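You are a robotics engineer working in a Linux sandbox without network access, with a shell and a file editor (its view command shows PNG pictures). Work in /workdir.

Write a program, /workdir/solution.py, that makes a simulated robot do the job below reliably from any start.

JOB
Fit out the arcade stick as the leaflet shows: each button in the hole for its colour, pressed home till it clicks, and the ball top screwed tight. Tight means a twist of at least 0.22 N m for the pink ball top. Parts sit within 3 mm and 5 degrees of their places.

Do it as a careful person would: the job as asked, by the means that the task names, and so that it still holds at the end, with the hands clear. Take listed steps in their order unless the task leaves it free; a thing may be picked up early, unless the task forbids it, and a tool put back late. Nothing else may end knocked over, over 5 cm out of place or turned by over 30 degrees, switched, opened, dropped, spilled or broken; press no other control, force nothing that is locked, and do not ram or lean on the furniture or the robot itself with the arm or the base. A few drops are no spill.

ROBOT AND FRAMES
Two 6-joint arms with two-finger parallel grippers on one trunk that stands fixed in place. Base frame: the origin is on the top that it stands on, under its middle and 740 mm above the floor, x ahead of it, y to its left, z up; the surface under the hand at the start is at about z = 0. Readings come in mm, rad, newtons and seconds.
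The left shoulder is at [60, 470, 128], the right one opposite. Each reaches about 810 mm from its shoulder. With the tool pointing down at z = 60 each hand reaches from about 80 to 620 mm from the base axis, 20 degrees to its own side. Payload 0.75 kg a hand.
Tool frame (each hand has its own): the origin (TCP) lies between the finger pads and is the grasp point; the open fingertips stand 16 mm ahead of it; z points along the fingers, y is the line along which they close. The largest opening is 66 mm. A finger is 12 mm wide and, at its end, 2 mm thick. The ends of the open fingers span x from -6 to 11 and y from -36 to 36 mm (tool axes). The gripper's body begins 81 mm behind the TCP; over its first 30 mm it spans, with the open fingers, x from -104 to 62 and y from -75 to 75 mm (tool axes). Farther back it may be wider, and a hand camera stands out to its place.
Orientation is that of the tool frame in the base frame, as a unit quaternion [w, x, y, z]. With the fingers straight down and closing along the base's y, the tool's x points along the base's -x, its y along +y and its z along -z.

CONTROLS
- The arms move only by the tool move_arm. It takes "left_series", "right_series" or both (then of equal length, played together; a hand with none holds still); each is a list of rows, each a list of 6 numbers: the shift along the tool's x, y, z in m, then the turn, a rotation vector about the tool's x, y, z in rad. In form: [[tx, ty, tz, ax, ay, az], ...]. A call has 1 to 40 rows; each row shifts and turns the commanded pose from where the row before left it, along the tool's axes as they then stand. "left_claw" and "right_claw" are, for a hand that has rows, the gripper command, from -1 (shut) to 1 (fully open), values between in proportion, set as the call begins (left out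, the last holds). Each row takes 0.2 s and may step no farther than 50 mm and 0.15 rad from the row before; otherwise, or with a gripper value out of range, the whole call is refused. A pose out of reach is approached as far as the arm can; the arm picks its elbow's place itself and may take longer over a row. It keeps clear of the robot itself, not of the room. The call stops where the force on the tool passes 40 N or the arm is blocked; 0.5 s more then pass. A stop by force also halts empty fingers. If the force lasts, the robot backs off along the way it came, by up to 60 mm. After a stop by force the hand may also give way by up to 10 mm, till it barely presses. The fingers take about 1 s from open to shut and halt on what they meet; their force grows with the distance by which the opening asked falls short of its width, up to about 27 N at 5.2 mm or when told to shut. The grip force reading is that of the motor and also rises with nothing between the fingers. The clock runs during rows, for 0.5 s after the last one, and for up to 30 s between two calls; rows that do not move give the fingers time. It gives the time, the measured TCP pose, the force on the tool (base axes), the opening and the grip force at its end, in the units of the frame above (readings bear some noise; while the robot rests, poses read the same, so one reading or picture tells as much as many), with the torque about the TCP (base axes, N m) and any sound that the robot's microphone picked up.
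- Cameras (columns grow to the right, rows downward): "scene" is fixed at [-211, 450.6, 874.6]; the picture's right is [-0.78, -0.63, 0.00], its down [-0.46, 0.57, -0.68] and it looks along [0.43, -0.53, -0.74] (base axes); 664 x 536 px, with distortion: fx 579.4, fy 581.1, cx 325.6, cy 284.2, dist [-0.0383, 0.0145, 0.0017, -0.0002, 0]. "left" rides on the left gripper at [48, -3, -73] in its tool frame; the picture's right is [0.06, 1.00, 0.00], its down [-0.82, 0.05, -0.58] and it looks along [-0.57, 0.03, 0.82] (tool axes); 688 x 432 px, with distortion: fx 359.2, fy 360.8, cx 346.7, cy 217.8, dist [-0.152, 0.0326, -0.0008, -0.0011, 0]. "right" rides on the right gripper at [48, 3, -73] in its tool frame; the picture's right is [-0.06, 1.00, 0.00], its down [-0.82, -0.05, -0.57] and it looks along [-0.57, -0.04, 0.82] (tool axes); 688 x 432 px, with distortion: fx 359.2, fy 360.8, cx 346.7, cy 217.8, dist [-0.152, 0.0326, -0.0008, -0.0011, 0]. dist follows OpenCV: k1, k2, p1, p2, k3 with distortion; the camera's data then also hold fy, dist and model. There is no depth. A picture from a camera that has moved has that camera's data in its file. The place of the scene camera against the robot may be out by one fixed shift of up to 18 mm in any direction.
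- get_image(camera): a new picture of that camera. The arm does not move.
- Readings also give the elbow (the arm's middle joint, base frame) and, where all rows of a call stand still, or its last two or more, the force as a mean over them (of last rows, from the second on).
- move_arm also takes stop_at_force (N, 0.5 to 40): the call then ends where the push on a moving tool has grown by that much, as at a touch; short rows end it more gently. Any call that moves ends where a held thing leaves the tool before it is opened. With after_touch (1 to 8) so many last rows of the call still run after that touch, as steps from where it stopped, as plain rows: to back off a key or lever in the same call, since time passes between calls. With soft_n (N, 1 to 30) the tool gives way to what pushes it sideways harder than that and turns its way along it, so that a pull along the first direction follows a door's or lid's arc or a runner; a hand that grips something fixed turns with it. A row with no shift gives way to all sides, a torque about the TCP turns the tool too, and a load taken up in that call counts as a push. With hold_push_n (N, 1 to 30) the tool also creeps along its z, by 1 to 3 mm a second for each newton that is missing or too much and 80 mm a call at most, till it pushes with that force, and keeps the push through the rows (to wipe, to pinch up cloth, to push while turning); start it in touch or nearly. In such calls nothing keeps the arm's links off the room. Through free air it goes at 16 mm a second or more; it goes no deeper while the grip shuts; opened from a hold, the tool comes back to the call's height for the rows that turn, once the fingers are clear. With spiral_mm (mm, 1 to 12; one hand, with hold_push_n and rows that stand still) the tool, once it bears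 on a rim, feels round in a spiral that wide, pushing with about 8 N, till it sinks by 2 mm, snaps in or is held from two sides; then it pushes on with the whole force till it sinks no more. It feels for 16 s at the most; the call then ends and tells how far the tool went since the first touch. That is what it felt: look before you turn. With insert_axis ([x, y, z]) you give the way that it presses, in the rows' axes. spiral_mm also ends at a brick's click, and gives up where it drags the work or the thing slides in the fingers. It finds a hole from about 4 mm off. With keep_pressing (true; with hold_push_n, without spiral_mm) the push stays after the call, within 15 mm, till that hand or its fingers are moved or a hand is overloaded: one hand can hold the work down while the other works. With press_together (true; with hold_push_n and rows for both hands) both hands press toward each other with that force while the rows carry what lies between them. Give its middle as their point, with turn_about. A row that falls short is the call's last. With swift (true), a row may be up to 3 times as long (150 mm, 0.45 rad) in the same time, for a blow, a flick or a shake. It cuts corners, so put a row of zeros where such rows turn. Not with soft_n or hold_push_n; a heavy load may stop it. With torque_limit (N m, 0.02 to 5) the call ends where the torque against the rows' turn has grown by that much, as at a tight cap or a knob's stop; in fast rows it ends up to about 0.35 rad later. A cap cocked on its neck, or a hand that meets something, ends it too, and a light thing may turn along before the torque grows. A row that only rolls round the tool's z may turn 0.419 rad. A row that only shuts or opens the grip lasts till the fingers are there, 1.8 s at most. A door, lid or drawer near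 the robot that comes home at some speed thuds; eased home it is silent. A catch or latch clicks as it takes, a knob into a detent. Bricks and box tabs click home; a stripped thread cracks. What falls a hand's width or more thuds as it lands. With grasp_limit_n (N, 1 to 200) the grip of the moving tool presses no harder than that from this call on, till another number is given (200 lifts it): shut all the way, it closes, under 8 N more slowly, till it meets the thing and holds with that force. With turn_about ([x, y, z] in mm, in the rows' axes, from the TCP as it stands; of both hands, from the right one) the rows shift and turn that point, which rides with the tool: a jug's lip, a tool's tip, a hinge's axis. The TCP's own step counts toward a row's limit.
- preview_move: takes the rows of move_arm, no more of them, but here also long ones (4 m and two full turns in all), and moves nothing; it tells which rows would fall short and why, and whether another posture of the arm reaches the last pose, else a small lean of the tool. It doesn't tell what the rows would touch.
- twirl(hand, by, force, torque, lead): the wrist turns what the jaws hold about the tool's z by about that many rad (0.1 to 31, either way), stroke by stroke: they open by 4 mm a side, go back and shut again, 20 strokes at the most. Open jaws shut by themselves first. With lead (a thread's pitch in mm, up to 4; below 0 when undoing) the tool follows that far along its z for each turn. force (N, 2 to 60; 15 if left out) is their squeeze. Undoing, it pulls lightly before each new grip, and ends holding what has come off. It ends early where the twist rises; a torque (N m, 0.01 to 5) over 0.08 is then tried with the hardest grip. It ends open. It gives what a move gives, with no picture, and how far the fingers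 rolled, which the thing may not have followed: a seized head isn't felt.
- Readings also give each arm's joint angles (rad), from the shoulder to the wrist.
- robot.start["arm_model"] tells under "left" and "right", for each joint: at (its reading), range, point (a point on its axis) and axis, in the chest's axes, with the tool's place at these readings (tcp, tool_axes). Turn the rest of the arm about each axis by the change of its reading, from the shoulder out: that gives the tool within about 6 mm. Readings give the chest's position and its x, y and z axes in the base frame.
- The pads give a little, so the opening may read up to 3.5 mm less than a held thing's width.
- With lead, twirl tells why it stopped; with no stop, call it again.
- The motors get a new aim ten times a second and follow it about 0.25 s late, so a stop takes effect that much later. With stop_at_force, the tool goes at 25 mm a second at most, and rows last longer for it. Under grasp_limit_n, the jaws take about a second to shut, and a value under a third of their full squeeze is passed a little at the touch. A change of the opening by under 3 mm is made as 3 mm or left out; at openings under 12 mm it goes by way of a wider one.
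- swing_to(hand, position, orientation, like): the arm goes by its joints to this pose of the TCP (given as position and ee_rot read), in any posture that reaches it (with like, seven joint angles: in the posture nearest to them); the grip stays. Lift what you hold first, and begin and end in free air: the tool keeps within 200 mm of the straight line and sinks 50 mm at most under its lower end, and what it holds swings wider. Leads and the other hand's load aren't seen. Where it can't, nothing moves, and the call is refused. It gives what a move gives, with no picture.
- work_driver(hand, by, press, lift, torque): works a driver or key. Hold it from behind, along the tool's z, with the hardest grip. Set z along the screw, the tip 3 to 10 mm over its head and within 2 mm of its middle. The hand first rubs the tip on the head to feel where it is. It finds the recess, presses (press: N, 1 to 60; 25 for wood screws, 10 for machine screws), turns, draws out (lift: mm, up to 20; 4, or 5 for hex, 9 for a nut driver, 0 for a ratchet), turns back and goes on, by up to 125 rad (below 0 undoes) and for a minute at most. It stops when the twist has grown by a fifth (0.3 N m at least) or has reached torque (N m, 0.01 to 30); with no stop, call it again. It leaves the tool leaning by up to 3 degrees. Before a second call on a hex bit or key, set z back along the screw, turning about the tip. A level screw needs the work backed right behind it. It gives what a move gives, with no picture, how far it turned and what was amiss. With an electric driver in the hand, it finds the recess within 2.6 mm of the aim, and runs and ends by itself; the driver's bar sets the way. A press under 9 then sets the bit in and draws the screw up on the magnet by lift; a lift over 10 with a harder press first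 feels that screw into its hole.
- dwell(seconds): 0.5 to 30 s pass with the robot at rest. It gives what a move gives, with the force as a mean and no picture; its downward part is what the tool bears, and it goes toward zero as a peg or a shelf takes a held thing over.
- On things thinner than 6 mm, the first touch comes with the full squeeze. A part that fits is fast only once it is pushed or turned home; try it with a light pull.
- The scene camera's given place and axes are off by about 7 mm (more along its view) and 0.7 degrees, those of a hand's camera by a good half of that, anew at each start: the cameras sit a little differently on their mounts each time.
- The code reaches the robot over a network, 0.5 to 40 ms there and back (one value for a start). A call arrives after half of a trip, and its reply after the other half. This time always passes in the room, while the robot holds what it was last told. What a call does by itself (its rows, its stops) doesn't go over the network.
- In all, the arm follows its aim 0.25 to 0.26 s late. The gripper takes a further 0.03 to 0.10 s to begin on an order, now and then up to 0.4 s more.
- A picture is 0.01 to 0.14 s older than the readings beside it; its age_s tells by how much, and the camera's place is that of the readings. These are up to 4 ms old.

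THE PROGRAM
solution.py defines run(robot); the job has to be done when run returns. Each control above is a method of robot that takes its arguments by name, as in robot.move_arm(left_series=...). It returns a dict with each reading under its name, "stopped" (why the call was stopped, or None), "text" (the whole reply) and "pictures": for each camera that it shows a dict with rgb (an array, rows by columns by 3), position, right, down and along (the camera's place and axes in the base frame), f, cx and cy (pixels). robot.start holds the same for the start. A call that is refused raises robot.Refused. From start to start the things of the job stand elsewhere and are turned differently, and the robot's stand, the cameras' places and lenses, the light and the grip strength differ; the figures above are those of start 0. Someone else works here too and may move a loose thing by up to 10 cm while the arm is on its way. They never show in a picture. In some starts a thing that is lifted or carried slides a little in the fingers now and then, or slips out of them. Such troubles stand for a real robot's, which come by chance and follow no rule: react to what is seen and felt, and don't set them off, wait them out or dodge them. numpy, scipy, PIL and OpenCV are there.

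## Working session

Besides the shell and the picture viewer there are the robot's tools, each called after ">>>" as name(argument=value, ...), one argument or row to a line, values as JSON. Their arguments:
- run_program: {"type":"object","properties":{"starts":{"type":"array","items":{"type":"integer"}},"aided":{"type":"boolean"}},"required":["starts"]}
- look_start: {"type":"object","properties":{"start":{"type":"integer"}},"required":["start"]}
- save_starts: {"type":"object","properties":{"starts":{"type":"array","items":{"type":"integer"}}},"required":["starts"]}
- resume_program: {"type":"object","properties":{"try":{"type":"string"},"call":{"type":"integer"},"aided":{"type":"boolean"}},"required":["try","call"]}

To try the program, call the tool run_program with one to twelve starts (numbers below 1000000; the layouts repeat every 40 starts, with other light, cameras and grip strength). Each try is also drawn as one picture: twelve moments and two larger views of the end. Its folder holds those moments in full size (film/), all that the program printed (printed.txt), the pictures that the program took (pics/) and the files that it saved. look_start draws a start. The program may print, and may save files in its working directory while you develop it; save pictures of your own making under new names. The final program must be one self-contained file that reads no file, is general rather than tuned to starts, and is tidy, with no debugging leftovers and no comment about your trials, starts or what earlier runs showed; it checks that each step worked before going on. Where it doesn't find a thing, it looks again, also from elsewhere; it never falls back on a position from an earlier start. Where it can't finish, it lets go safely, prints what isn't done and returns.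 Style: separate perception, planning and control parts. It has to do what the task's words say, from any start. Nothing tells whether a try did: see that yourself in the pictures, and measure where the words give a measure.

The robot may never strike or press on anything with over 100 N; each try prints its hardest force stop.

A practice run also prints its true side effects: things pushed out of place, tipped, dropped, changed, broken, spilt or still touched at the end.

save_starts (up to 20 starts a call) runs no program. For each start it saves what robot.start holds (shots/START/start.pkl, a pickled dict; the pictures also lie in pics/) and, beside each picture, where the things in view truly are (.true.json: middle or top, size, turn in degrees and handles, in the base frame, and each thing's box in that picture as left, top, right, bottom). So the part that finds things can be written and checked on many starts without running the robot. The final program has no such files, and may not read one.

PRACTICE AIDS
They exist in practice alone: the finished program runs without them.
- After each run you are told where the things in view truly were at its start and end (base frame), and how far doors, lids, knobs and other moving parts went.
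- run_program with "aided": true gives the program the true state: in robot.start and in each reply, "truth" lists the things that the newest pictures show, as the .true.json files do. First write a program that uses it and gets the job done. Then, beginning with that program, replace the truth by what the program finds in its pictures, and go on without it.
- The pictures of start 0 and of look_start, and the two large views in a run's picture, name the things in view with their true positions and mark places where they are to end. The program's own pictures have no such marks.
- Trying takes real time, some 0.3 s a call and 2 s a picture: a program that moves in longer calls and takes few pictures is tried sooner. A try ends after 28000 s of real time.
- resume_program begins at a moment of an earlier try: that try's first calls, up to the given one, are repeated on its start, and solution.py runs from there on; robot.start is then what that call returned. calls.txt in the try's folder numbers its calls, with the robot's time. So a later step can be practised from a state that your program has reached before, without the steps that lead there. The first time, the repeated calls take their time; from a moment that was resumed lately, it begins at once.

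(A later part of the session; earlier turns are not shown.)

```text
truly, at the end (base frame, mm): arcade stick case middle [293.0, -67.0, 44.0], turned -167.0 degrees; shaft sleeve middle [374.0, -40.0, 66.0], turned -97.0 degrees; dust washer middle [373.0, -40.0, 55.0], turned -105.0 degrees; red arcade button middle [304.0, -61.0, 48.0], turned -64.0 degrees; yellow arcade button middle [271.0, -82.0, 48.0], turned -83.0 degrees; green arcade button middle [188.0, -53.0, 48.0], turned -37.0 degrees; blue arcade button middle [197.0, -92.0, 48.0], turned -30.0 degrees; yellow arcade button middle [295.0, -22.0, 48.0], turned -38.0 degrees; blue arcade button middle [261.0, -43.0, 48.0], turned -58.0 degrees; red arcade button middle [225.0, -51.0, 48.0], turned -55.0 degrees; green arcade button middle [235.0, -90.0, 48.0], turned -58.0 degrees; small white button middle [212.0, -154.0, 48.0], turned -88.0 degrees; small orange button middle [248.0, -146.0, 48.0], turned -90.0 degrees; small white button middle [284.0, -137.0, 48.0], turned -86.0 degrees; pink ball top middle [374.0, -40.0, 95.0], turned -154.0 degrees; white button tray middle [315.0, -360.0, 6.0], turned -90.0 degrees
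0, -146.0, 48.0] in case [59.56 61.12 -6.  ] [34.0, 62.0] tilt 0 yaw -90.0
   truth small white button [284.0, -137.0, 48.0] in case [22.45 60.9  -6.  ] [34.0, 62.0] tilt 0 yaw -86.0
   truth pink ball top [374.0, -40.0, 95.0] in case [-87.97 -12.02  41.  ] [79.0, 112.0] tilt 0 yaw -154.0
   truth white button tray [315.0, -360.0, 6.0] in case [ 45.16 284.9  -48.  ] [0.0, 12.0] tilt 0 yaw -90.0
                                                                                                                                                                                                                                                                                                                                                                                                                                                                                                                                                                                                                                                                                                                                                                                                                                                                                                                                                                                                                                                                                                                                                                                                                                                                                                                                                                                                                                                                                                                                                                                                                                                                                                                                                                                                                                                                                                                                                                                                                                                                                  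                                                                                                  .

start 22: the program ran to its end; ended at 770 s after 439 calls; force stops 0; side effects: none; picture: runs/026_start22/film.png
truly, at the start (base frame, mm): arcade stick case middle [231.0, -72.0, 44.0], turned 167.0 degrees; shaft sleeve middle [322.0, 155.0, 17.0], turned -89.0 degrees; dust washer middle [321.0, 230.0, 17.0], turned -89.0 degrees; red arcade button middle [278.0, -341.0, 18.0], turned -164.0 degrees; yellow arcade button middle [225.0, -280.0, 18.0], turned -90.0 degrees; green arcade button middle [375.0, -355.0, 18.0], turned -90.0 degrees; blue arcade button middle [225.0, -430.0, 18.0], turned -90.0 degrees; yellow arcade button middle [300.0, -430.0, 18.0], turned -90.0 degrees; blue arcade button middle [375.0, -280.0, 18.0], turned -90.0 degrees; red arcade button middle [225.0, -355.0, 18.0], turned -90.0 degrees; green arcade button middle [300.0, -280.0, 18.0], turned -90.0 degrees; small white button middle [221.0, 229.0, 18.0], turned -89.0 degrees; small orange button middle [222.0, 154.0, 18.0], turned -89.0 degrees; small white button middle [219.0, 304.0, 18.0], turned -89.0 degrees; pink ball top middle [319.0, 305.0, 20.0], turned -89.0 degrees; purple t-shirt middle [592.0, 438.0, 44.0], its own corners (two of the hem, then the upper outer ends) [[498.0, 430.0, 3.0], [602.0, 456.0, 2.0], [511.0, 309.0, 12.0], [523.0, 497.0, 1.0]], the middle of its top edge [702.0, 406.0, 5.0], 12% lying open
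truly, at the end (base frame, mm): arcade stick case middle [231.0, -73.0, 44.0], turned 167.0 degrees; shaft sleeve middle [316.0, -84.0, 66.0], turned -112.0 degrees; dust washer middle [315.0, -83.0, 55.0], turned -111.0 degrees; red arcade button middle [244.0, -71.0, 48.0], turned -127.0 degrees; yellow arcade button middle [205.0, -76.0, 48.0], turned -70.0 degrees; green arcade button middle [143.0, -13.0, 48.0], turned -30.0 degrees; blue arcade button middle [134.0, -52.0, 48.0], turned -23.0 degrees; yellow arcade button middle [253.0, -32.0, 48.0], turned -33.0 degrees; blue arcade button middle [214.0, -37.0, 48.0], turned -46.0 degrees; red arcade button middle [178.0, -28.0, 48.0], turned -48.0 degrees; green arcade button middle [169.0, -67.0, 48.0], turned -50.0 degrees; small white button middle [192.0, -131.0, 48.0], turned -112.0 degrees; small orange button middle [156.0, -123.0, 48.0], turned -110.0 degrees; small white button middle [120.0, -114.0, 48.0], turned -126.0 degrees; pink ball top middle [316.0, -84.0, 95.0], turned -172.0 degrees; white button tray middle [315.0, -360.0, 6.0], turned -90.0 degrees
23.0, 48.0] in case [62.06 66.97 -6.  ] [34.0, 62.0] tilt 0 yaw -110.0
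   truth small white button [120.0, -114.0, 48.0] in case [99.16 66.24 -6.  ] [34.0, 62.0] tilt 0 yaw -126.0
   truth pink ball top [316.0, -84.0, 95.0] in case [-85.19  -6.78  41.  ] [79.0, 112.0] tilt 0 yaw -172.0
   truth white button tray [315.0, -360.0, 6.0] in case [-145.85  262.47  -48.  ] [0.0, 12.0] tilt 0 yaw -90.0
                                                                                                                                                                                                                                                                                                                                                                                                                                                                                                                                                                                                                                                                                                                                                                                                                                                                                                                                                                                                                                                                                                                                                                                                                                                                                                                                                                                                                                                                                                                                                                                                                                                                                                                                                                                                                                                                                                                                                                                                                                                                                                                                                         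                           .

start 23: the program ran to its end; ended at 738 s after 423 calls; force stops 0; side effects: none; picture: runs/026_start23/film.png
truly, at the start (base frame, mm): arcade stick case middle [280.0, -60.0, 44.0], turned -90.0 degrees; shaft sleeve middle [311.0, 188.0, 17.0], turned -102.0 degrees; dust washer middle [327.0, 261.0, 17.0], turned -102.0 degrees; red arcade button middle [306.0, -365.0, 18.0], turned 146.0 degrees; yellow arcade button middle [213.0, -304.0, 18.0], turned -88.0 degrees; green arcade button middle [365.0, -375.0, 18.0], turned -88.0 degrees; blue arcade button middle [218.0, -454.0, 18.0], turned -88.0 degrees; yellow arcade button middle [292.0, -452.0, 18.0], turned -88.0 degrees; blue arcade button middle [363.0, -300.0, 18.0], turned -88.0 degrees; red arcade button middle [215.0, -379.0, 18.0], turned -88.0 degrees; green arcade button middle [288.0, -302.0, 18.0], turned -88.0 degrees; small white button middle [230.0, 282.0, 18.0], turned -102.0 degrees; small orange button middle [214.0, 209.0, 18.0], turned -102.0 degrees; small white button middle [246.0, 355.0, 18.0], turned -102.0 degrees; pink ball top middle [343.0, 334.0, 20.0], turned -102.0 degrees; white button tray middle [305.0, -382.0, 6.0], turned -88.0 degrees
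truly, at the end (base frame, mm): arcade stick case middle [280.0, -59.0, 44.0], turned -90.0 degrees; shaft sleeve middle [271.0, 26.0, 66.0], turned -125.0 degrees; dust washer middle [271.0, 26.0, 55.0], turned -131.0 degrees; red arcade button middle [249.0, -121.0, 48.0], turned -174.0 degrees; yellow arcade button middle [236.0, -47.0, 48.0], turned -65.0 degrees; green arcade button middle [289.0, -121.0, 48.0], turned -44.0 degrees; blue arcade button middle [249.0, -84.0, 48.0], turned -30.0 degrees; yellow arcade button middle [289.0, -84.0, 48.0], turned -33.0 degrees; blue arcade button middle [282.0, -158.0, 48.0], turned -64.0 degrees; red arcade button middle [276.0, -47.0, 48.0], turned -55.0 degrees; green arcade button middle [242.0, -158.0, 48.0], turned -63.0 degrees; small white button middle [346.0, -84.0, 48.0], turned -147.0 degrees; small orange button middle [346.0, -121.0, 48.0], turned -117.0 degrees; small white button middle [346.0, -158.0, 48.0], turned -145.0 degrees; pink ball top middle [271.0, 26.0, 95.0], turned -177.0 degrees; white button tray middle [305.0, -382.0, 6.0], turned -88.0 degrees
, -121.0, 48.0] in case [60.   66.61 -6.  ] [34.0, 62.0] tilt 0 yaw -117.0
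   truth small white button [346.0, -158.0, 48.0] in case [97.   66.18 -6.  ] [34.0, 62.0] tilt 0 yaw -145.0
   truth pink ball top [271.0, 26.0, 95.0] in case [-87.86  -6.68  41.  ] [79.0, 112.0] tilt 0 yaw -177.0
   truth white button tray [305.0, -382.0, 6.0] in case [320.51  22.59 -48.  ] [0.0, 12.0] tilt 0 yaw -88.0
                                                                                                                                                                                                                                                                                                                                                                                                                                                                                                                                                                                                                                                                                                                                                                                                                                                                                                                                                                                                                                                                                                                                                                                                                                                                                                                                                                                                                                                                                                                                                                                                                                                                                                                                                                                                                                                                                                                                                                                                                                                                                                                                                             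                       .

start 24: the program ran to its end; ended at 780 s after 442 calls; force stops 0; side effects: none; picture: runs/026_start24/film.png
truly, at the start (base frame, mm): arcade stick case middle [255.0, -67.0, 44.0], turned 1.0 degrees; shaft sleeve middle [346.0, 168.0, 17.0], turned -83.0 degrees; dust washer middle [336.0, 243.0, 17.0], turned -83.0 degrees; red arcade button middle [294.0, -355.0, 18.0], turned -88.0 degrees; yellow arcade button middle [217.0, -282.0, 18.0], turned -88.0 degrees; green arcade button middle [369.0, -352.0, 18.0], turned -88.0 degrees; blue arcade button middle [222.0, -432.0, 18.0], turned -88.0 degrees; yellow arcade button middle [297.0, -430.0, 18.0], turned -88.0 degrees; blue arcade button middle [367.0, -277.0, 18.0], turned -88.0 degrees; red arcade button middle [219.0, -357.0, 18.0], turned -88.0 degrees; green arcade button middle [292.0, -280.0, 18.0], turned -88.0 degrees; small white button middle [237.0, 230.0, 18.0], turned -83.0 degrees; small orange button middle [246.0, 156.0, 18.0], turned -83.0 degrees; small white button middle [228.0, 305.0, 18.0], turned -83.0 degrees; pink ball top middle [327.0, 317.0, 20.0], turned -83.0 degrees; purple t-shirt middle [592.0, 438.0, 44.0], its own corners (two of the hem, then the upper outer ends) [[498.0, 430.0, 3.0], [602.0, 456.0, 2.0], [511.0, 309.0, 12.0], [523.0, 497.0, 1.0]], the middle of its top edge [702.0, 406.0, 5.0], 12% lying open
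truly, at the end (base frame, mm): arcade stick case middle [317.0, -102.0, 44.0], turned 2.0 degrees; shaft sleeve middle [232.0, -113.0, 66.0], turned -116.0 degrees; dust washer middle [231.0, -113.0, 55.0], turned -115.0 degrees; red arcade button middle [305.0, -106.0, 48.0], turned -58.0 degrees; yellow arcade button middle [341.0, -92.0, 48.0], turned -86.0 degrees; green arcade button middle [417.0, -136.0, 48.0], turned -63.0 degrees; blue arcade button middle [415.0, -96.0, 48.0], turned -53.0 degrees; yellow arcade button middle [306.0, -146.0, 48.0], turned -48.0 degrees; blue arcade button middle [343.0, -132.0, 48.0], turned -73.0 degrees; red arcade button middle [380.0, -131.0, 48.0], turned -76.0 degrees; green arcade button middle [378.0, -91.0, 48.0], turned -75.0 degrees; small white button middle [413.0, -32.0, 48.0], turned -72.0 degrees; small orange button middle [376.0, -34.0, 48.0], turned -19.0 degrees; small white button middle [339.0, -35.0, 48.0], turned -120.0 degrees; pink ball top middle [232.0, -113.0, 95.0], turned 180.0 degrees; white button tray middle [309.0, -359.0, 6.0], turned -88.0 degrees
, -35.0, 48.0] in case [26.54 66.13 -6.  ] [34.0, 62.0] tilt 0 yaw -120.0
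   truth pink ball top [232.0, -113.0, 95.0] in case [-83.42  -7.64  41.  ] [79.0, 112.0] tilt 0 yaw 180.0
   truth white button tray [309.0, -359.0, 6.0] in case [ -16.08 -256.46  -48.  ] [0.0, 12.0] tilt 0 yaw -88.0
   truth teal lever tray [294.0, 240.0, 11.0] in case [ -7.7  342.67 -43.  ] [0.0, 21.0] tilt 0 yaw -83.0
                                                                                                                                                                                                                                                                                                                                                                                                                                                                                                                                                                                                                                                                                                                                                                                                                                                                                                                                                                                                                                                                                                                                                                                                                                                                                                                                                                                                                                                                                                                                                                                                                                                                                                                                                                                                                                                                                                                                                                                                                                                                                                                                                            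                        .

start 25: the program ran to its end; ended at 850 s after 476 calls; force stops 0; side effects: none; picture: runs/026_start25/film.png
truly, at the start (base frame, mm): arcade stick case middle [290.0, -80.0, 44.0], turned -175.0 degrees; shaft sleeve middle [344.0, 160.0, 17.0], turned -80.0 degrees; dust washer middle [331.0, 234.0, 17.0], turned -80.0 degrees; red arcade button middle [300.0, -355.0, 18.0], turned -90.0 degrees; yellow arcade button middle [225.0, -280.0, 18.0], turned -90.0 degrees; green arcade button middle [375.0, -355.0, 18.0], turned -90.0 degrees; blue arcade button middle [225.0, -430.0, 18.0], turned -90.0 degrees; yellow arcade button middle [300.0, -430.0, 18.0], turned -90.0 degrees; blue arcade button middle [375.0, -280.0, 18.0], turned -90.0 degrees; red arcade button middle [225.0, -355.0, 18.0], turned -90.0 degrees; green arcade button middle [300.0, -280.0, 18.0], turned -90.0 degrees; small white button middle [233.0, 216.0, 18.0], turned -80.0 degrees; small orange button middle [246.0, 142.0, 18.0], turned -80.0 degrees; small white button middle [219.0, 290.0, 18.0], turned -80.0 degrees; pink ball top middle [318.0, 308.0, 20.0], turned -80.0 degrees; white button tray middle [315.0, -360.0, 6.0], turned -90.0 degrees
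truly, at the end (base frame, mm): arcade stick case middle [329.0, -39.0, 44.0], turned -177.0 degrees; shaft sleeve middle [414.0, -26.0, 66.0], turned -79.0 degrees; dust washer middle [413.0, -26.0, 55.0], turned -78.0 degrees; red arcade button middle [266.0, -11.0, 48.0], turned -52.0 degrees; yellow arcade button middle [305.0, -49.0, 48.0], turned -82.0 degrees; green arcade button middle [268.0, -51.0, 48.0], turned -47.0 degrees; blue arcade button middle [303.0, -9.0, 48.0], turned -38.0 degrees; yellow arcade button middle [339.0, 6.0, 48.0], turned -42.0 degrees; blue arcade button middle [231.0, -46.0, 48.0], turned -57.0 degrees; red arcade button middle [341.0, -34.0, 48.0], turned -67.0 degrees; green arcade button middle [229.0, -6.0, 48.0], turned -55.0 degrees; small white button middle [308.0, -106.0, 48.0], turned -100.0 degrees; small orange button middle [271.0, -108.0, 48.0], turned -81.0 degrees; small white button middle [234.0, -110.0, 48.0], turned -93.0 degrees; pink ball top middle [414.0, -27.0, 95.0], turned -174.0 degrees; white button tray middle [315.0, -360.0, 6.0], turned -90.0 degrees
0, -108.0, 48.0] in case [59.33 67.35 -6.  ] [34.0, 62.0] tilt 0 yaw -81.0
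   truth small white button [234.0, -110.0, 48.0] in case [96.38 67.4  -6.  ] [34.0, 62.0] tilt 0 yaw -93.0
   truth pink ball top [414.0, -27.0, 95.0] in case [-87.74  -6.01  41.  ] [79.0, 112.0] tilt 0 yaw -174.0
   truth white button tray [315.0, -360.0, 6.0] in case [ 28.65 321.32 -48.  ] [0.0, 12.0] tilt 0 yaw -90.0
                                                                                                                                                                                                                                                                                                                                                                                                                                                                                                                                                                                                                                                                                                                                                                                                                                                                                                                                                                                                                                                                                                                                                                                                                                                                                                                                                                                                                                                                                                                                                                                                                                                                                                                                                                                                                                                                                                                                                                                                                                                                                                                                                             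                       .

start 26: the program ran to its end; ended at 857 s after 475 calls; force stops 0; side effects: none; picture: runs/026_start26/film.png
truly, at the start (base frame, mm): arcade stick case middle [294.0, -87.0, 44.0], turned -172.0 degrees; shaft sleeve middle [322.0, 161.0, 17.0], turned -78.0 degrees; dust washer middle [307.0, 235.0, 17.0], turned -78.0 degrees; red arcade button middle [300.0, -355.0, 18.0], turned -90.0 degrees; yellow arcade button middle [225.0, -280.0, 18.0], turned -90.0 degrees; green arcade button middle [375.0, -355.0, 18.0], turned -90.0 degrees; blue arcade button middle [225.0, -430.0, 18.0], turned -90.0 degrees; yellow arcade button middle [300.0, -430.0, 18.0], turned -90.0 degrees; blue arcade button middle [375.0, -280.0, 18.0], turned -90.0 degrees; red arcade button middle [225.0, -355.0, 18.0], turned -90.0 degrees; green arcade button middle [300.0, -280.0, 18.0], turned -90.0 degrees; small white button middle [209.0, 215.0, 18.0], turned -78.0 degrees; small orange button middle [224.0, 141.0, 18.0], turned -78.0 degrees; small white button middle [194.0, 288.0, 18.0], turned -78.0 degrees; pink ball top middle [292.0, 308.0, 20.0], turned -78.0 degrees; teal lever tray middle [268.0, 227.0, 11.0], turned -78.0 degrees
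truly, at the end (base frame, mm): arcade stick case middle [294.0, -89.0, 44.0], turned -173.0 degrees; shaft sleeve middle [377.0, -71.0, 66.0], turned -108.0 degrees; dust washer middle [377.0, -70.0, 55.0], turned -107.0 degrees; red arcade button middle [229.0, -66.0, 48.0], turned -50.0 degrees; yellow arcade button middle [270.0, -101.0, 48.0], turned -78.0 degrees; green arcade button middle [233.0, -106.0, 48.0], turned -48.0 degrees; blue arcade button middle [265.0, -61.0, 48.0], turned -39.0 degrees; yellow arcade button middle [301.0, -44.0, 48.0], turned -41.0 degrees; blue arcade button middle [196.0, -103.0, 48.0], turned -53.0 degrees; red arcade button middle [305.0, -84.0, 48.0], turned -67.0 degrees; green arcade button middle [191.0, -63.0, 48.0], turned -54.0 degrees; small white button middle [277.0, -158.0, 48.0], turned -109.0 degrees; small orange button middle [240.0, -162.0, 48.0], turned -25.0 degrees; small white button middle [203.0, -167.0, 48.0], turned -105.0 degrees; pink ball top middle [377.0, -71.0, 95.0], turned -145.0 degrees; white button tray middle [315.0, -360.0, 6.0], turned -90.0 degrees
, -162.0, 48.0] in case [61.82 63.36 -6.  ] [34.0, 62.0] tilt 0 yaw -25.0
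   truth small white button [203.0, -167.0, 48.0] in case [99.16 63.44 -6.  ] [34.0, 62.0] tilt 0 yaw -105.0
   truth pink ball top [377.0, -71.0, 95.0] in case [-85.97  -8.8   41.  ] [79.0, 112.0] tilt 0 yaw -145.0
   truth white button tray [315.0, -360.0, 6.0] in case [ 13.56 269.51 -48.  ] [0.0, 12.0] tilt 0 yaw -90.0
                                                                                                                                                                                                                                                                                                                                                                                                                                                                                                                                                                                                                                                                                                                                                                                                                                                                                                                                                                                                                                                                                                                                                                                                                                                                                                                                                                                                                                                                                                                                                                                                                                                                                                                                                                                                                                                                                                                                                                                                                                                                                                                                                            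                        .

start 27: the program ran to its end; ended at 698 s after 398 calls; force stops 0; side effects: none; picture: runs/026_start27/film.png
truly, at the start (base frame, mm): arcade stick case middle [253.0, -97.0, 44.0], turned -2.0 degrees; shaft sleeve middle [296.0, 109.0, 17.0], turned -97.0 degrees; dust washer middle [305.0, 183.0, 17.0], turned -97.0 degrees; red arcade button middle [295.0, -422.0, 18.0], turned 59.0 degrees; yellow arcade button middle [225.0, -330.0, 18.0], turned -90.0 degrees; green arcade button middle [375.0, -405.0, 18.0], turned -90.0 degrees; blue arcade button middle [225.0, -480.0, 18.0], turned -90.0 degrees; yellow arcade button middle [300.0, -480.0, 18.0], turned -90.0 degrees; blue arcade button middle [375.0, -330.0, 18.0], turned -90.0 degrees; red arcade button middle [225.0, -405.0, 18.0], turned -90.0 degrees; green arcade button middle [300.0, -330.0, 18.0], turned -90.0 degrees; small white button middle [206.0, 196.0, 18.0], turned -97.0 degrees; small orange button middle [196.0, 122.0, 18.0], turned -97.0 degrees; small white button middle [216.0, 271.0, 18.0], turned -97.0 degrees; pink ball top middle [315.0, 258.0, 20.0], turned -97.0 degrees; white button tray middle [315.0, -410.0, 6.0], turned -90.0 degrees
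truly, at the end (base frame, mm): arcade stick case middle [252.0, -97.0, 44.0], turned -2.0 degrees; shaft sleeve middle [167.0, -103.0, 66.0], turned -103.0 degrees; dust washer middle [167.0, -103.0, 55.0], turned -151.0 degrees; red arcade button middle [240.0, -101.0, 48.0], turned 117.0 degrees; yellow arcade button middle [278.0, -89.0, 48.0], turned -60.0 degrees; green arcade button middle [315.0, -90.0, 48.0], turned -45.0 degrees; blue arcade button middle [351.0, -99.0, 48.0], turned -29.0 degrees; yellow arcade button middle [239.0, -141.0, 48.0], turned -24.0 degrees; blue arcade button middle [276.0, -129.0, 48.0], turned -66.0 degrees; red arcade button middle [313.0, -130.0, 48.0], turned -57.0 degrees; green arcade button middle [350.0, -139.0, 48.0], turned -74.0 degrees; small white button middle [354.0, -35.0, 48.0], turned -81.0 degrees; small orange button middle [317.0, -33.0, 48.0], turned -81.0 degrees; small white button middle [280.0, -32.0, 48.0], turned -106.0 degrees; pink ball top middle [167.0, -103.0, 95.0], turned 176.0 degrees; white button tray middle [315.0, -410.0, 6.0], turned -90.0 degrees
 -33.0, 48.0] in case [65.73 67.32 -6.  ] [34.0, 62.0] tilt 0 yaw -81.0
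   truth small white button [280.0, -32.0, 48.0] in case [28.71 67.59 -6.  ] [34.0, 62.0] tilt 0 yaw -106.0
   truth pink ball top [167.0, -103.0, 95.0] in case [-82.85  -5.64  41.  ] [79.0, 112.0] tilt 0 yaw 176.0
   truth white button tray [315.0, -410.0, 6.0] in case [  71.22 -309.64  -48.  ] [0.0, 12.0] tilt 0 yaw -90.0
                                                                                                                                                                                                                                                                                                                                                                                                                                                                                                                                                                                                                                                                                                                                                                                                                                                                                                                                                                                                                                                                                                                                                                                                                                                                                                                                                                                                                                                                                                                                                                                                                                                                                                                                                                                                                                                                                                                                                                                                                                                                                                                                                          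                          .

start 28: the program ran to its end; ended at 821 s after 476 calls; force stops 0; side effects: none; picture: runs/026_start28/film.png
truly, at the start (base frame, mm): arcade stick case middle [274.0, -49.0, 44.0], turned -171.0 degrees; shaft sleeve middle [312.0, 158.0, 17.0], turned -97.0 degrees; dust washer middle [321.0, 233.0, 17.0], turned -97.0 degrees; red arcade button middle [295.0, -385.0, 18.0], turned -89.0 degrees; yellow arcade button middle [218.0, -311.0, 18.0], turned -89.0 degrees; green arcade button middle [370.0, -383.0, 18.0], turned -89.0 degrees; blue arcade button middle [221.0, -461.0, 18.0], turned -89.0 degrees; yellow arcade button middle [296.0, -460.0, 18.0], turned -89.0 degrees; blue arcade button middle [368.0, -308.0, 18.0], turned -89.0 degrees; red arcade button middle [220.0, -386.0, 18.0], turned -89.0 degrees; green arcade button middle [293.0, -310.0, 18.0], turned -89.0 degrees; small white button middle [221.0, 245.0, 18.0], turned -97.0 degrees; small orange button middle [212.0, 170.0, 18.0], turned -97.0 degrees; small white button middle [230.0, 319.0, 18.0], turned -97.0 degrees; pink ball top middle [329.0, 307.0, 20.0], turned -97.0 degrees; purple t-shirt middle [592.0, 438.0, 44.0], its own corners (two of the hem, then the upper outer ends) [[498.0, 430.0, 3.0], [602.0, 456.0, 2.0], [511.0, 309.0, 12.0], [523.0, 497.0, 1.0]], the middle of its top edge [702.0, 406.0, 5.0], 12% lying open
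truly, at the end (base frame, mm): arcade stick case middle [274.0, -51.0, 44.0], turned -172.0 degrees; shaft sleeve middle [357.0, -30.0, 66.0], turned -115.0 degrees; dust washer middle [356.0, -30.0, 55.0], turned -117.0 degrees; red arcade button middle [208.0, -29.0, 48.0], turned -37.0 degrees; yellow arcade button middle [280.0, -6.0, 48.0], turned -70.0 degrees; green arcade button middle [214.0, -69.0, 48.0], turned -32.0 degrees; blue arcade button middle [245.0, -24.0, 48.0], turned -26.0 degrees; yellow arcade button middle [251.0, -63.0, 48.0], turned -27.0 degrees; blue arcade button middle [177.0, -67.0, 48.0], turned -44.0 degrees; red arcade button middle [286.0, -45.0, 48.0], turned -56.0 degrees; green arcade button middle [171.0, -27.0, 48.0], turned -48.0 degrees; small white button middle [259.0, -120.0, 48.0], turned -114.0 degrees; small orange button middle [222.0, -125.0, 48.0], turned -92.0 degrees; small white button middle [186.0, -130.0, 48.0], turned -135.0 degrees; pink ball top middle [357.0, -31.0, 95.0], turned 161.0 degrees; white button tray middle [310.0, -389.0, 6.0], turned -89.0 degrees
0, -125.0, 48.0] in case [58.68 68.1  -6.  ] [34.0, 62.0] tilt 0 yaw -92.0
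   truth small white button [186.0, -130.0, 48.0] in case [95.03 67.62 -6.  ] [34.0, 62.0] tilt 0 yaw -135.0
   truth pink ball top [357.0, -31.0, 95.0] in case [-88.93  -4.5   41.  ] [79.0, 112.0] tilt 0 yaw 161.0
   truth white button tray [310.0, -389.0, 6.0] in case [ 11.45 342.34 -48.  ] [0.0, 12.0] tilt 0 yaw -89.0
                                                                                                                                                                                                                                                                                                                                                                                                                                                                                                                                                                                                                                                                                                                                                                                                                                                                                                                                                                                                                                                                                                                                                                                                                                                                                                                                                                                                                                                                                                                                                                                                                                                                                                                                                                                                                                                                                                                                                                                                                                                                                                                                                             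                       .
```

```bash
cd /workdir && python3 dev/sm.py 026
```

```text
== 026_start18
[2 4s] case [296.72 -64.07 -1.61] (0.4250420928001404, True, (2.971873296576698)) (250, 250) <>
[12 26s] case [287.47 -56.97 -1.61] (0.3928239941596985, True, (1.9739739471102964)) (492, 496) <>
Trouble: the small orange button is not where it was 
[72 149s] SURPRISE [ 0. 0.02 0. -0.01 0. ] 41.60277314484262 <small orange button 1 ri>
Trouble: the fingers did not get down beside the small orange button 
Trouble: the fingers did not get down beside the small orange button 
[82 169s] carried in hand [ 3.03 0.36 26.07] [-0.05 -0.81] q 0.96 gap 24.2 <small orange button 1 ri>
[92 183s] fitted small orange button q 0.99 colour 1.00 (([-0.1 , -0.6 , 8.89]), (5.1)) <small orange button 1 ri>
[108 214s] SURPRISE [ 0.02 -0.02] 52.4710943656277 <small white button 2 lef>
[432 753s] tighten [0.05 0.18 0.25 0.23 0.28 0.35 0.34] [ 0.24 -0.13 -0.04] 33.0 33.3 <ball top None left 0.0 N>
Done: all buttons have clicked home and the ball top is tight. 
== 026_start19
[2 4s] case [ 288. -154.92 -1.5 ] (0.605905294418335, True, (0.7605772474850683)) (479, 480) <>
[12 27s] case [ 285.58 -155.58 -1.51] (0.6056877970695496, True, (4.887746514133803)) (400, 400) <>
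[54 107s] hover small orange button [231.4 75.2 5.5] q0.89 moved [ 3.68 -14.92 1.62] <small orange button 1 ri>
[82 157s] SURPRISE [-0.01 0.02 -0. -0.02] 60.135825561332034 <small white button 2 lef>
[404 706s] tighten [0.05 0.24 0.21 0.23 0.25 0.29 0.37 0.35] [-0.02 -0.01 0.03] 33.1 33.6 <ball top None right 0.0 >
Done: all buttons have clicked home and the ball top is tight. 
== 026_start21
[2 4s] case [284.64 -64.2 -2.85] (0.5529141426086426, True, (3.480158395883985)) (355, 355) <>
[12 26s] case [293.3 -70.48 -2.92] (0.5422598123550415, True, (3.4458649757409496)) (483, 486) <>
[105 212s] carried in hand [ 2.97 -0.11 27.12] [-0.14 0.11] q 0.92 gap 25.7 <small white button 2 rig>
[431 754s] tighten [0.05 0.17 0.23 0.22 0.27 0.31 0.24 0.28 0.27 0.34 0.31 0.36 0.41] [ 0.59 -0.28 0.74] 33.1 26.1 <ball top None right 0.0 >
Done: all buttons have clicked home and the ball top is tight. 
== 026_start22
[2 4s] case [224.83 -63.13 2.9 ] (0.35915181040763855, True, (3.204663860859287)) (267, 279) <>
[12 27s] case [232.19 -68.62 2.92] (0.6360125541687012, True, (2.5009629395608743)) (450, 456) <>
Trouble: the small white button is not where it was 
[26 62s] SURPRISE [ 0.01 -0. -0. -0.02 0. 0.02] 59.28185303189291 <small white button 0 lef>
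[51 106s] SURPRISE [-0.01 0. -0. 0.01 0. -0.02] 41.28347344019665 <small orange button 1 le>
[63 126s] sunk [-0.62 0.56 -0.01] tilt 1.1 in hand [10.75 -0.35 30.3 ] [-20.52 0.99] q 0.97 (85, 89) [ 0.8 -5.2 -0.9] <small orange button 1 le>
[74 141s] sunk [-0.86 0. -0.92] tilt 1.1 in hand [11.24 -0.24 30.27] [-21.8 0.78] q 0.96 (77, 80) [ 1.3 -8.5 1.2] <small orange button 1 le>
[79 149s] sunk [0.6 3.16 0.03] tilt 0.6 in hand [11.44 -0.23 30.34] [-21.95 0.63] q 0.94 (91, 93) [ 1.2 -10.5 2. ] <small orange button 1 le>
[304 540s] sunk [-0.19 0.06 -1.91] tilt 0.8 in hand [ 9.02 -0.09 25.86] [-19.88 0.41] q 1.00 (53, 54) [ 3.5 -6.1 -1.2] <shaft sleeve None left 2>
[433 758s] tighten [0.05 0.21 0.17 0.27 0.27 0.33 0.34 0.42] [ 0.05 -0.01 0.02] 33.1 33.3 <ball top None right 0.0 >
Done: all buttons have clicked home and the ball top is tight. 
== 026_start23
[2 4s] case [282.02 -67.35 -1.6 ] (0.4306674599647522, True, (1.3397012495388905)) (287, 287) <>
[12 26s] case [275.28 -60.4 -1.56] (0.5371131896972656, True, (2.3633790733562416)) (535, 535) <>
Trouble: the small white button is not where it was 
[417 730s] tighten [0.05 0.18 0.23 0.27 0.27 0.33 0.34 0.42] [-0.09 -0.05 -0.04] 33.2 31.0 <ball top None left 0.0 N>
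Done: all buttons have clicked home and the ball top is tight. 
== 026_start24
[2 4s] case [251.9 -66.82 0.03] (0.49744758009910583, True, (0.14498392771660454)) (318, 318) <>
[12 26s] case [252.34 -67.79 0.03] (0.5793427228927612, True, (0.7580456058837389)) (469, 469) <>
[29 64s] case [ 316.21 -102.72 0.02] (0.23204126954078674, True, (533.3248282932514)) (169, 169) <small white button 0 lef>
Trouble: the place for the small white button is out of reach 
Trouble: the small orange button is not where it was 
[70 148s] carried in hand [10.27 0.26 30.53] [-23.04 -0.6 ] q 0.88 gap 25.9 <small orange button 1 le>
[83 167s] sunk [ 0.44 -0.31 -2.49] tilt 0.5 in hand [10.57 0.24 30.37] [-23.5 -0.46] q 0.87 (124, 126) [ 4.4 -8.5 0.6] <small orange button 1 le>
[301 542s] sunk [ 0.53 0.75 -1.25] tilt 0.4 in hand [ 9.87 -0.03 24.99] [-19.63 0.14] q 0.88 (194, 196) [ 2.6 -9.7 -0.6] <shaft sleeve None left 2>
[436 768s] tighten [0.05 0.23 0.28 0.29 0.31 0.3 0.39 0.4 ] [-0.07 0.08 0.02] 33.0 33.4 <ball top None right 0.0 >
Done: all buttons have clicked home and the ball top is tight. 
== 026_start25
[2 4s] case [285.45 -79.78 -3.07] (0.4377003312110901, True, (2.669907060787358)) (312, 313) <>
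[12 26s] case [288.14 -79.97 -3.06] (0.6035533547401428, True, (2.2175592740546635)) (456, 456) <>
[28 63s] case [327.43 -37. -3.08] (0.3591383099555969, True, (369.53329556986125)) (293, 294) <small white button 0 lef>
[42 91s] carried in hand [ 2.42 1.7 24.73] [ 0.6 -4.37] q 0.92 gap 24.4 <small white button 0 rig>
[69 140s] sunk [-0.11 -0.07 -2.61] tilt 0.8 in hand [ 8.74 0.22 31.04] [-18.75 -0.59] q 1.00 (84, 84) [ 3.4 -11.9 0.3] <small orange button 1 le>
[200 371s] sunk [ 0.64 -0.6 -0.84] tilt 0.9 in hand [ 6.22 -0.09 30.82] [-10.81 0.14] q 0.99 (122, 139) [ 0.1 0.6 15.2] <yellow button 7 right 10>
[313 573s] sunk [-0.7 -0.15 -1.7 ] tilt 0.4 in hand [ 3.46 0.12 14.91] [-18.13 0.36] q 0.97 (81, 82) [ 6.4 -10.1 0. ] <dust washer None left 20>
[315 578s] sunk [-1.3 0.27 -2.38] tilt 0.8 in hand [ 3.58 0.12 14.94] [-18.24 0.43] q 0.91 (81, 81) [ 7. -9.6 -0.6] <dust washer None left 20>
[323 592s] sunk [ 1.23 -2.37 -1.52] tilt 0.2 in hand [ 3.68 0.11 14.84] [-18.28 0.41] q 0.98 (100, 100) [ 5. -7.3 -1.5] <dust washer None left 20>
[328 601s] sunk [ 0.91 -1.13 -1.53] tilt 0.3 in hand [ 3.82 0.09 14.84] [-18.37 0.33] q 0.98 (93, 93) [ 6.9 -8.2 0.6] <dust washer None left 20>
[335 613s] sunk [-1.79 0.44 -2.97] tilt 0.5 in hand [ 4.03 0.07 14.71] [-18.51 0.41] q 0.94 (77, 79) [ 4.9 -6.1 -0.9] <dust washer None left 20>
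[343 626s] SURPRISE [-0. 0.02 -0.01] 53.75897473836363 <dust washer None left 20>
[362 667s] carried in hand [ 3.48 0.08 19.34] [-19.56 0.12] q 0.98 gap 33.0 <ball top None right 20.0>
[368 676s] sunk [ 0.38 -1.63 -0.26] tilt 0.6 in hand [ 3.56 -0.01 19.09] [-19.57 0.12] q 1.00 (58, 65) [-4.1 -8.2 1.1] <ball top None right 20.0>
[381 700s] SURPRISE [ 0. -0.01 0.02 -0. -0.01 0. ] 65.01836916624313 <ball top None right 20.0>
[403 735s] SURPRISE [-0. 0.01 -0.02 0. 0.01 -0. ] 77.71630676887379 <ball top None right 20.0>
[407 741s] SURPRISE [ 0. -0.01 0.03 -0. -0.02 -0.01] 71.40887238065945 <ball top None right 20.0>
Trouble: the fingers missed the ball top 
[456 825s] SURPRISE [-0. 0.01 -0.02 0. 0.01 0. ] 57.171755435962595 <ball top None right 20.0>
[470 838s] tighten [0.05 0.18 0.25 0.27 0.28 0.29 0.32 0.36 0.38] [ 0.19 -0.54 0.01] 33.0 33.2 <ball top None right 20.0>
Done: all buttons have clicked home and the ball top is tight. 
== 026_start26
[2 5s] case [290.69 -87.05 -3.03] (0.522441565990448, True, (2.3593449514558453)) (431, 434) <>
[13 31s] case [292.81 -87.28 -3.01] (0.664690375328064, True, (1.403165792665084)) (451, 458) <>
[55 112s] hover small orange button [304.9 134.8 4.6] q0.97 moved [78.73 -6.8 -1.98] <small orange button 1 ri>
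Trouble: the small orange button is out of reach 
[351 655s] sunk [-0.97 -2.05 1.12] tilt 0.6 in hand [ 1.46 -0.1 15.08] [-1.44 -1.41] q 0.99 (129, 131) [6. 7.3 2.2] <dust washer None right 0>
[373 695s] SURPRISE [ 0.02 -0.02] 67.30439369667364 <ball top None left 0.0 [>
[469 845s] tighten [0.05 0.22 0.24 0.26 0.29 0.31 0.33 0.38 0.35] [-0.2 -0.25 0.02] 32.9 33.1 <ball top None right 0.0 >
Done: all buttons have clicked home and the ball top is tight. 
== 026_start27
[2 5s] case [ 260.12 -101.01 -0.02] (0.3794901967048645, True, (0.9713163807626797)) (208, 208) <>
[12 27s] case [251.52 -97.83 -0.03] (0.5714775919914246, True, (2.8607443473583234)) (468, 468) <>
[51 101s] carried in hand [ 7.75 -0.14 32.71] [-13.88 0.9 ] q 0.87 gap 25.8 <small orange button 1 le>
[290 514s] SURPRISE [ 0.02 -0.01] 60.994183267293366 <dust washer None left 10>
[392 686s] tighten [0.05 0.14 0.16 0.18 0.21 0.23 0.28 0.31 0.3 0.35 0.4 ] [ 0.11 -0.12 0.07] 33.0 32.7 <ball top None right 0.0 >
Done: all buttons have clicked home and the ball top is tight. 
== 026_start28
[2 4s] case [273.46 -51.04 -2.94] (0.47426077723503113, True, (2.6104737332856125)) (354, 365) <>
[12 27s] case [267.34 -47.62 -2.97] (0.5250428915023804, True, (2.165253774345369)) (454, 456) <>
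[23 54s] SURPRISE [-0.01 0.01 -0. 0.04 -0. -0.04] 149.83512039888936 <small white button 0 lef>
[29 66s] SURPRISE [ 0. -0.01 0.02 -0. -0.02 0. ] 64.37271285985439 <small white button 0 lef>
[30 68s] SURPRISE [-0. 0.01 -0.02 -0. 0.01 0. ] 40.71714554608541 <small white button 0 lef>
[42 84s] press 17 [1.17 1.03 0.72] [ 1.8 -4.5 16.5] 1 <small white button 0 lef>
[70 136s] SURPRISE [-0.01 0.01 -0.01 0.01 0.01 -0.03] 96.63184480666544 <small white button 2 lef>
Trouble: the fingers missed the small white button 
[304 542s] sunk [ 0.54 -1.28 -1.48] tilt 0.3 in hand [ 3.66 0.13 25.24] [-10.32 -0.33] q 1.00 (137, 140) [ 5.1 -8.6 -0.4] <shaft sleeve None left 1>
[311 554s] sunk [-0.05 -0.11 -2.12] tilt 0.9 in hand [ 3.72 0.1 25.18] [-10.17 -0.27] q 1.00 (128, 130) [ 7.1 -12. 2.7] <shaft sleeve None left 1>
[313 558s] sunk [ 0.41 -0.88 -1.64] tilt 1.4 in hand [ 3.75 0.11 25.22] [-10.22 -0.26] q 1.00 (131, 133) [ 4.6 -7.8 1.1] <shaft sleeve None left 1>
[319 567s] SURPRISE [ 0. 0.01 -0.02 -0. 0.01 0. ] 41.63460739526701 <shaft sleeve None left 1>
[326 578s] sunk [-0.72 0.1 -1.96] tilt 0.5 in hand [ 3.79 0.09 25.25] [-10.23 -0.2 ] q 1.00 (125, 126) [ 6.6 -10.1 1.2] <shaft sleeve None left 1>
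[341 607s] SURPRISE [ 0. -0.01 0.02 0. -0.01 -0. ] 50.29042594571733 <dust washer None left 10>
[470 809s] tighten [0.05 0.19 0.16 0.26 0.3 0.31 0.32 0.38 0.41] [0. 0.12 0.02] 33.1 29.4 <ball top None right 10.0>
Done: all buttons have clicked home and the ball top is tight. 
```

```bash
cd /workdir && awk '/ROUTE small orange/{p=1} p{print} /ROUTE small white button 2/{exit}' runs/026_start18/printed.txt | cut -c1-200; echo; awk '/ROUTE small white button 0/{p=1} p{print} /ROUTE small orange/{exit}' runs/026_start28/printed.txt | cut -c1-170; grep -B6 -A5 "fingers missed" runs/026_start28/printed.txt | cut -c1-170
```

```text
[53 104s] ROUTE small orange button 1 left 0.0 [346.93  -0.89  54.  ]
Trouble: the small orange button is not where it was
[58 119s] survey left [300. 260. 210.] [dust washer [358.1 244.6  17.5] q1.00, ball top [360.1 319.8   4.9] q1.00, small white button [258.2 246.5   8.7] q0.99, small orange button [312.5 179.6   7.2]
[58 119s] ROUTE small orange button 1 left 0.0 [346.93  -0.89  54.  ]
[60 123s] hover small orange button [312.  177.7   5.3] q0.92 moved [-0.46 -1.91 -1.89]
[61 125s] down [-0.77 -0.    0.17]
[62 126s] gripped 25.8
[64 131s] carried in hand [ 3.15  0.41 30.62] [ 0.39 -1.02] q 1.00 gap 25.8
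[66 135s] set down [-0.41  0.47  3.21]
[68 137s] ROUTE small orange button 1 right 0.0 None
[71 147s] hover small orange button [347.7  -1.3  54.4] q0.91 moved [ 0.14 -0.68  0.36]
[72 149s] SURPRISE [ 0.    0.02  0.   -0.01  0.  ] 41.60277314484262
[72 149s] down [-1.02  0.32 -6.98]
Trouble: the fingers did not get down beside the small orange button
[72 149s] ROUTE small orange button 1 right 0.0 None
[74 152s] hover small orange button [347.7  -1.2  54. ] q0.93 moved [-0.03  0.17 -0.35]
[75 155s] down [1.11 0.39 6.22]
Trouble: the fingers did not get down beside the small orange button
[75 155s] ROUTE small orange button 1 right 0.0 None
[77 159s] hover small orange button [347.9  -0.9  54.2] q0.88 moved [0.17 0.26 0.2 ]
[78 162s] down [ 1.29 -0.81  4.63]
[79 164s] again [0.59 0.89 3.71]
[80 165s] gripped 24.2
[82 169s] carried in hand [ 3.03  0.36 26.07] [-0.05 -0.81] q 0.96 gap 24.2
[86 175s] line up [-0.49  0.41 -0.1 ] tilt 0.1 in hand [ 3.13  0.38 25.89] [-0.17 -0.8 ] q 0.96 (142, 142)
[88 179s] sunk [-0.38 -0.35 -4.22] tilt 0.2 in hand [ 3.18  0.54 25.84] [-0.29 -1.16] q 0.87 (125, 132) [-2.5 -3.5  0.9]
[92 183s] fitted small orange button q 0.99 colour 1.00 (array([-0.1 , -0.6 ,  8.89]), np.float64(5.1))
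[94 186s] over button [ 0.22  0.32 11.65]
[95 187s]    << heard: snap
[95 187s] press 12 [-0.99 -1.29 -0.21] [ 2.6  2.7 17.8] 1
[96 189s] ROUTE small white button 2 left 0.0 [346.69  -1.54  54.  ]

[20 45s] ROUTE small white button 0 left 20.0 None
[22 51s] hover small white button [215.4 244.8   6.2] q0.98 moved [-0.62 -3.23 -0.5 ]
[23 54s] SURPRISE [-0.01  0.01 -0.    0.04 -0.   -0.04] 149.83512039888936
[23 54s] down [ 1.    0.28 -0.87]
[24 55s] gripped 25.9
[27 62s] carried in hand [ 7.71  0.13 31.86] [-18.69  -0.23] q 0.98 gap 25.9
[29 66s] SURPRISE [ 0.   -0.01  0.02 -0.   -0.02  0.  ] 64.37271285985439
[30 68s] SURPRISE [-0.    0.01 -0.02 -0.    0.01  0.  ] 40.71714554608541
[30 68s]   missed by [-1.2  1.9 -1.2]
[32 70s] line up [-0.25  0.44 -0.13] tilt 0.4 in hand [ 7.97 -0.05 31.72] [-19.16   0.11] q 1.00 (81, 85)
[34 74s] sunk [ 0.32  0.31 -4.13] tilt 3.7 in hand [ 6.65 -0.01 32.21] [-15.36   0.04] q 0.97 (67, 67) [  4.2 -13.1   0.4]
[38 78s] fitted small white button q 0.99 colour 0.75 (array([ 0.06, -0.22,  1.76]), np.float64(0.0))
[40 81s] over button [1.6  0.4  7.77]
[41 83s] press 12 [0.99 1.02 1.81] [-0.5  3.1  7.1] 0
[42 84s]    << heard: snap
[42 84s] press 17 [1.17 1.03 0.72] [ 1.8 -4.5 16.5] 1
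[43 86s] ROUTE small orange button 1 left 20.0 None
[66 125s] ROUTE small white button 2 left 20.0 None
[68 131s] hover small white button [223.7 320.6   6. ] q0.96 moved [-0.89 -1.14 -1.65]
[69 134s] down [ 0.39 -1.47  0.05]
[70 136s] SURPRISE [-0.01  0.01 -0.01  0.01  0.01 -0.03] 96.63184480666544
[70 136s] again [ 1.53 -1.59  0.21]
[71 137s] gripped 0.0
Trouble: the fingers missed the small white button
[74 143s] survey left [170. 260. 210.] [dust washer [315.1 235.   17.4] q1.00, ball top [324.2 309.6   5.2] q1.00, small white button [276.8 262.3   7.4] q0.92]
[74 143s] ROUTE small white button 2 left 20.0 None
[76 148s] hover small white button [276.9 261.8   5.9] q0.97 moved [ 0.13 -0.5  -1.52]
[77 151s] down [-1.14 -1.18 -0.01]
[78 153s] again [-0.03 -0.59 -1.06]
```

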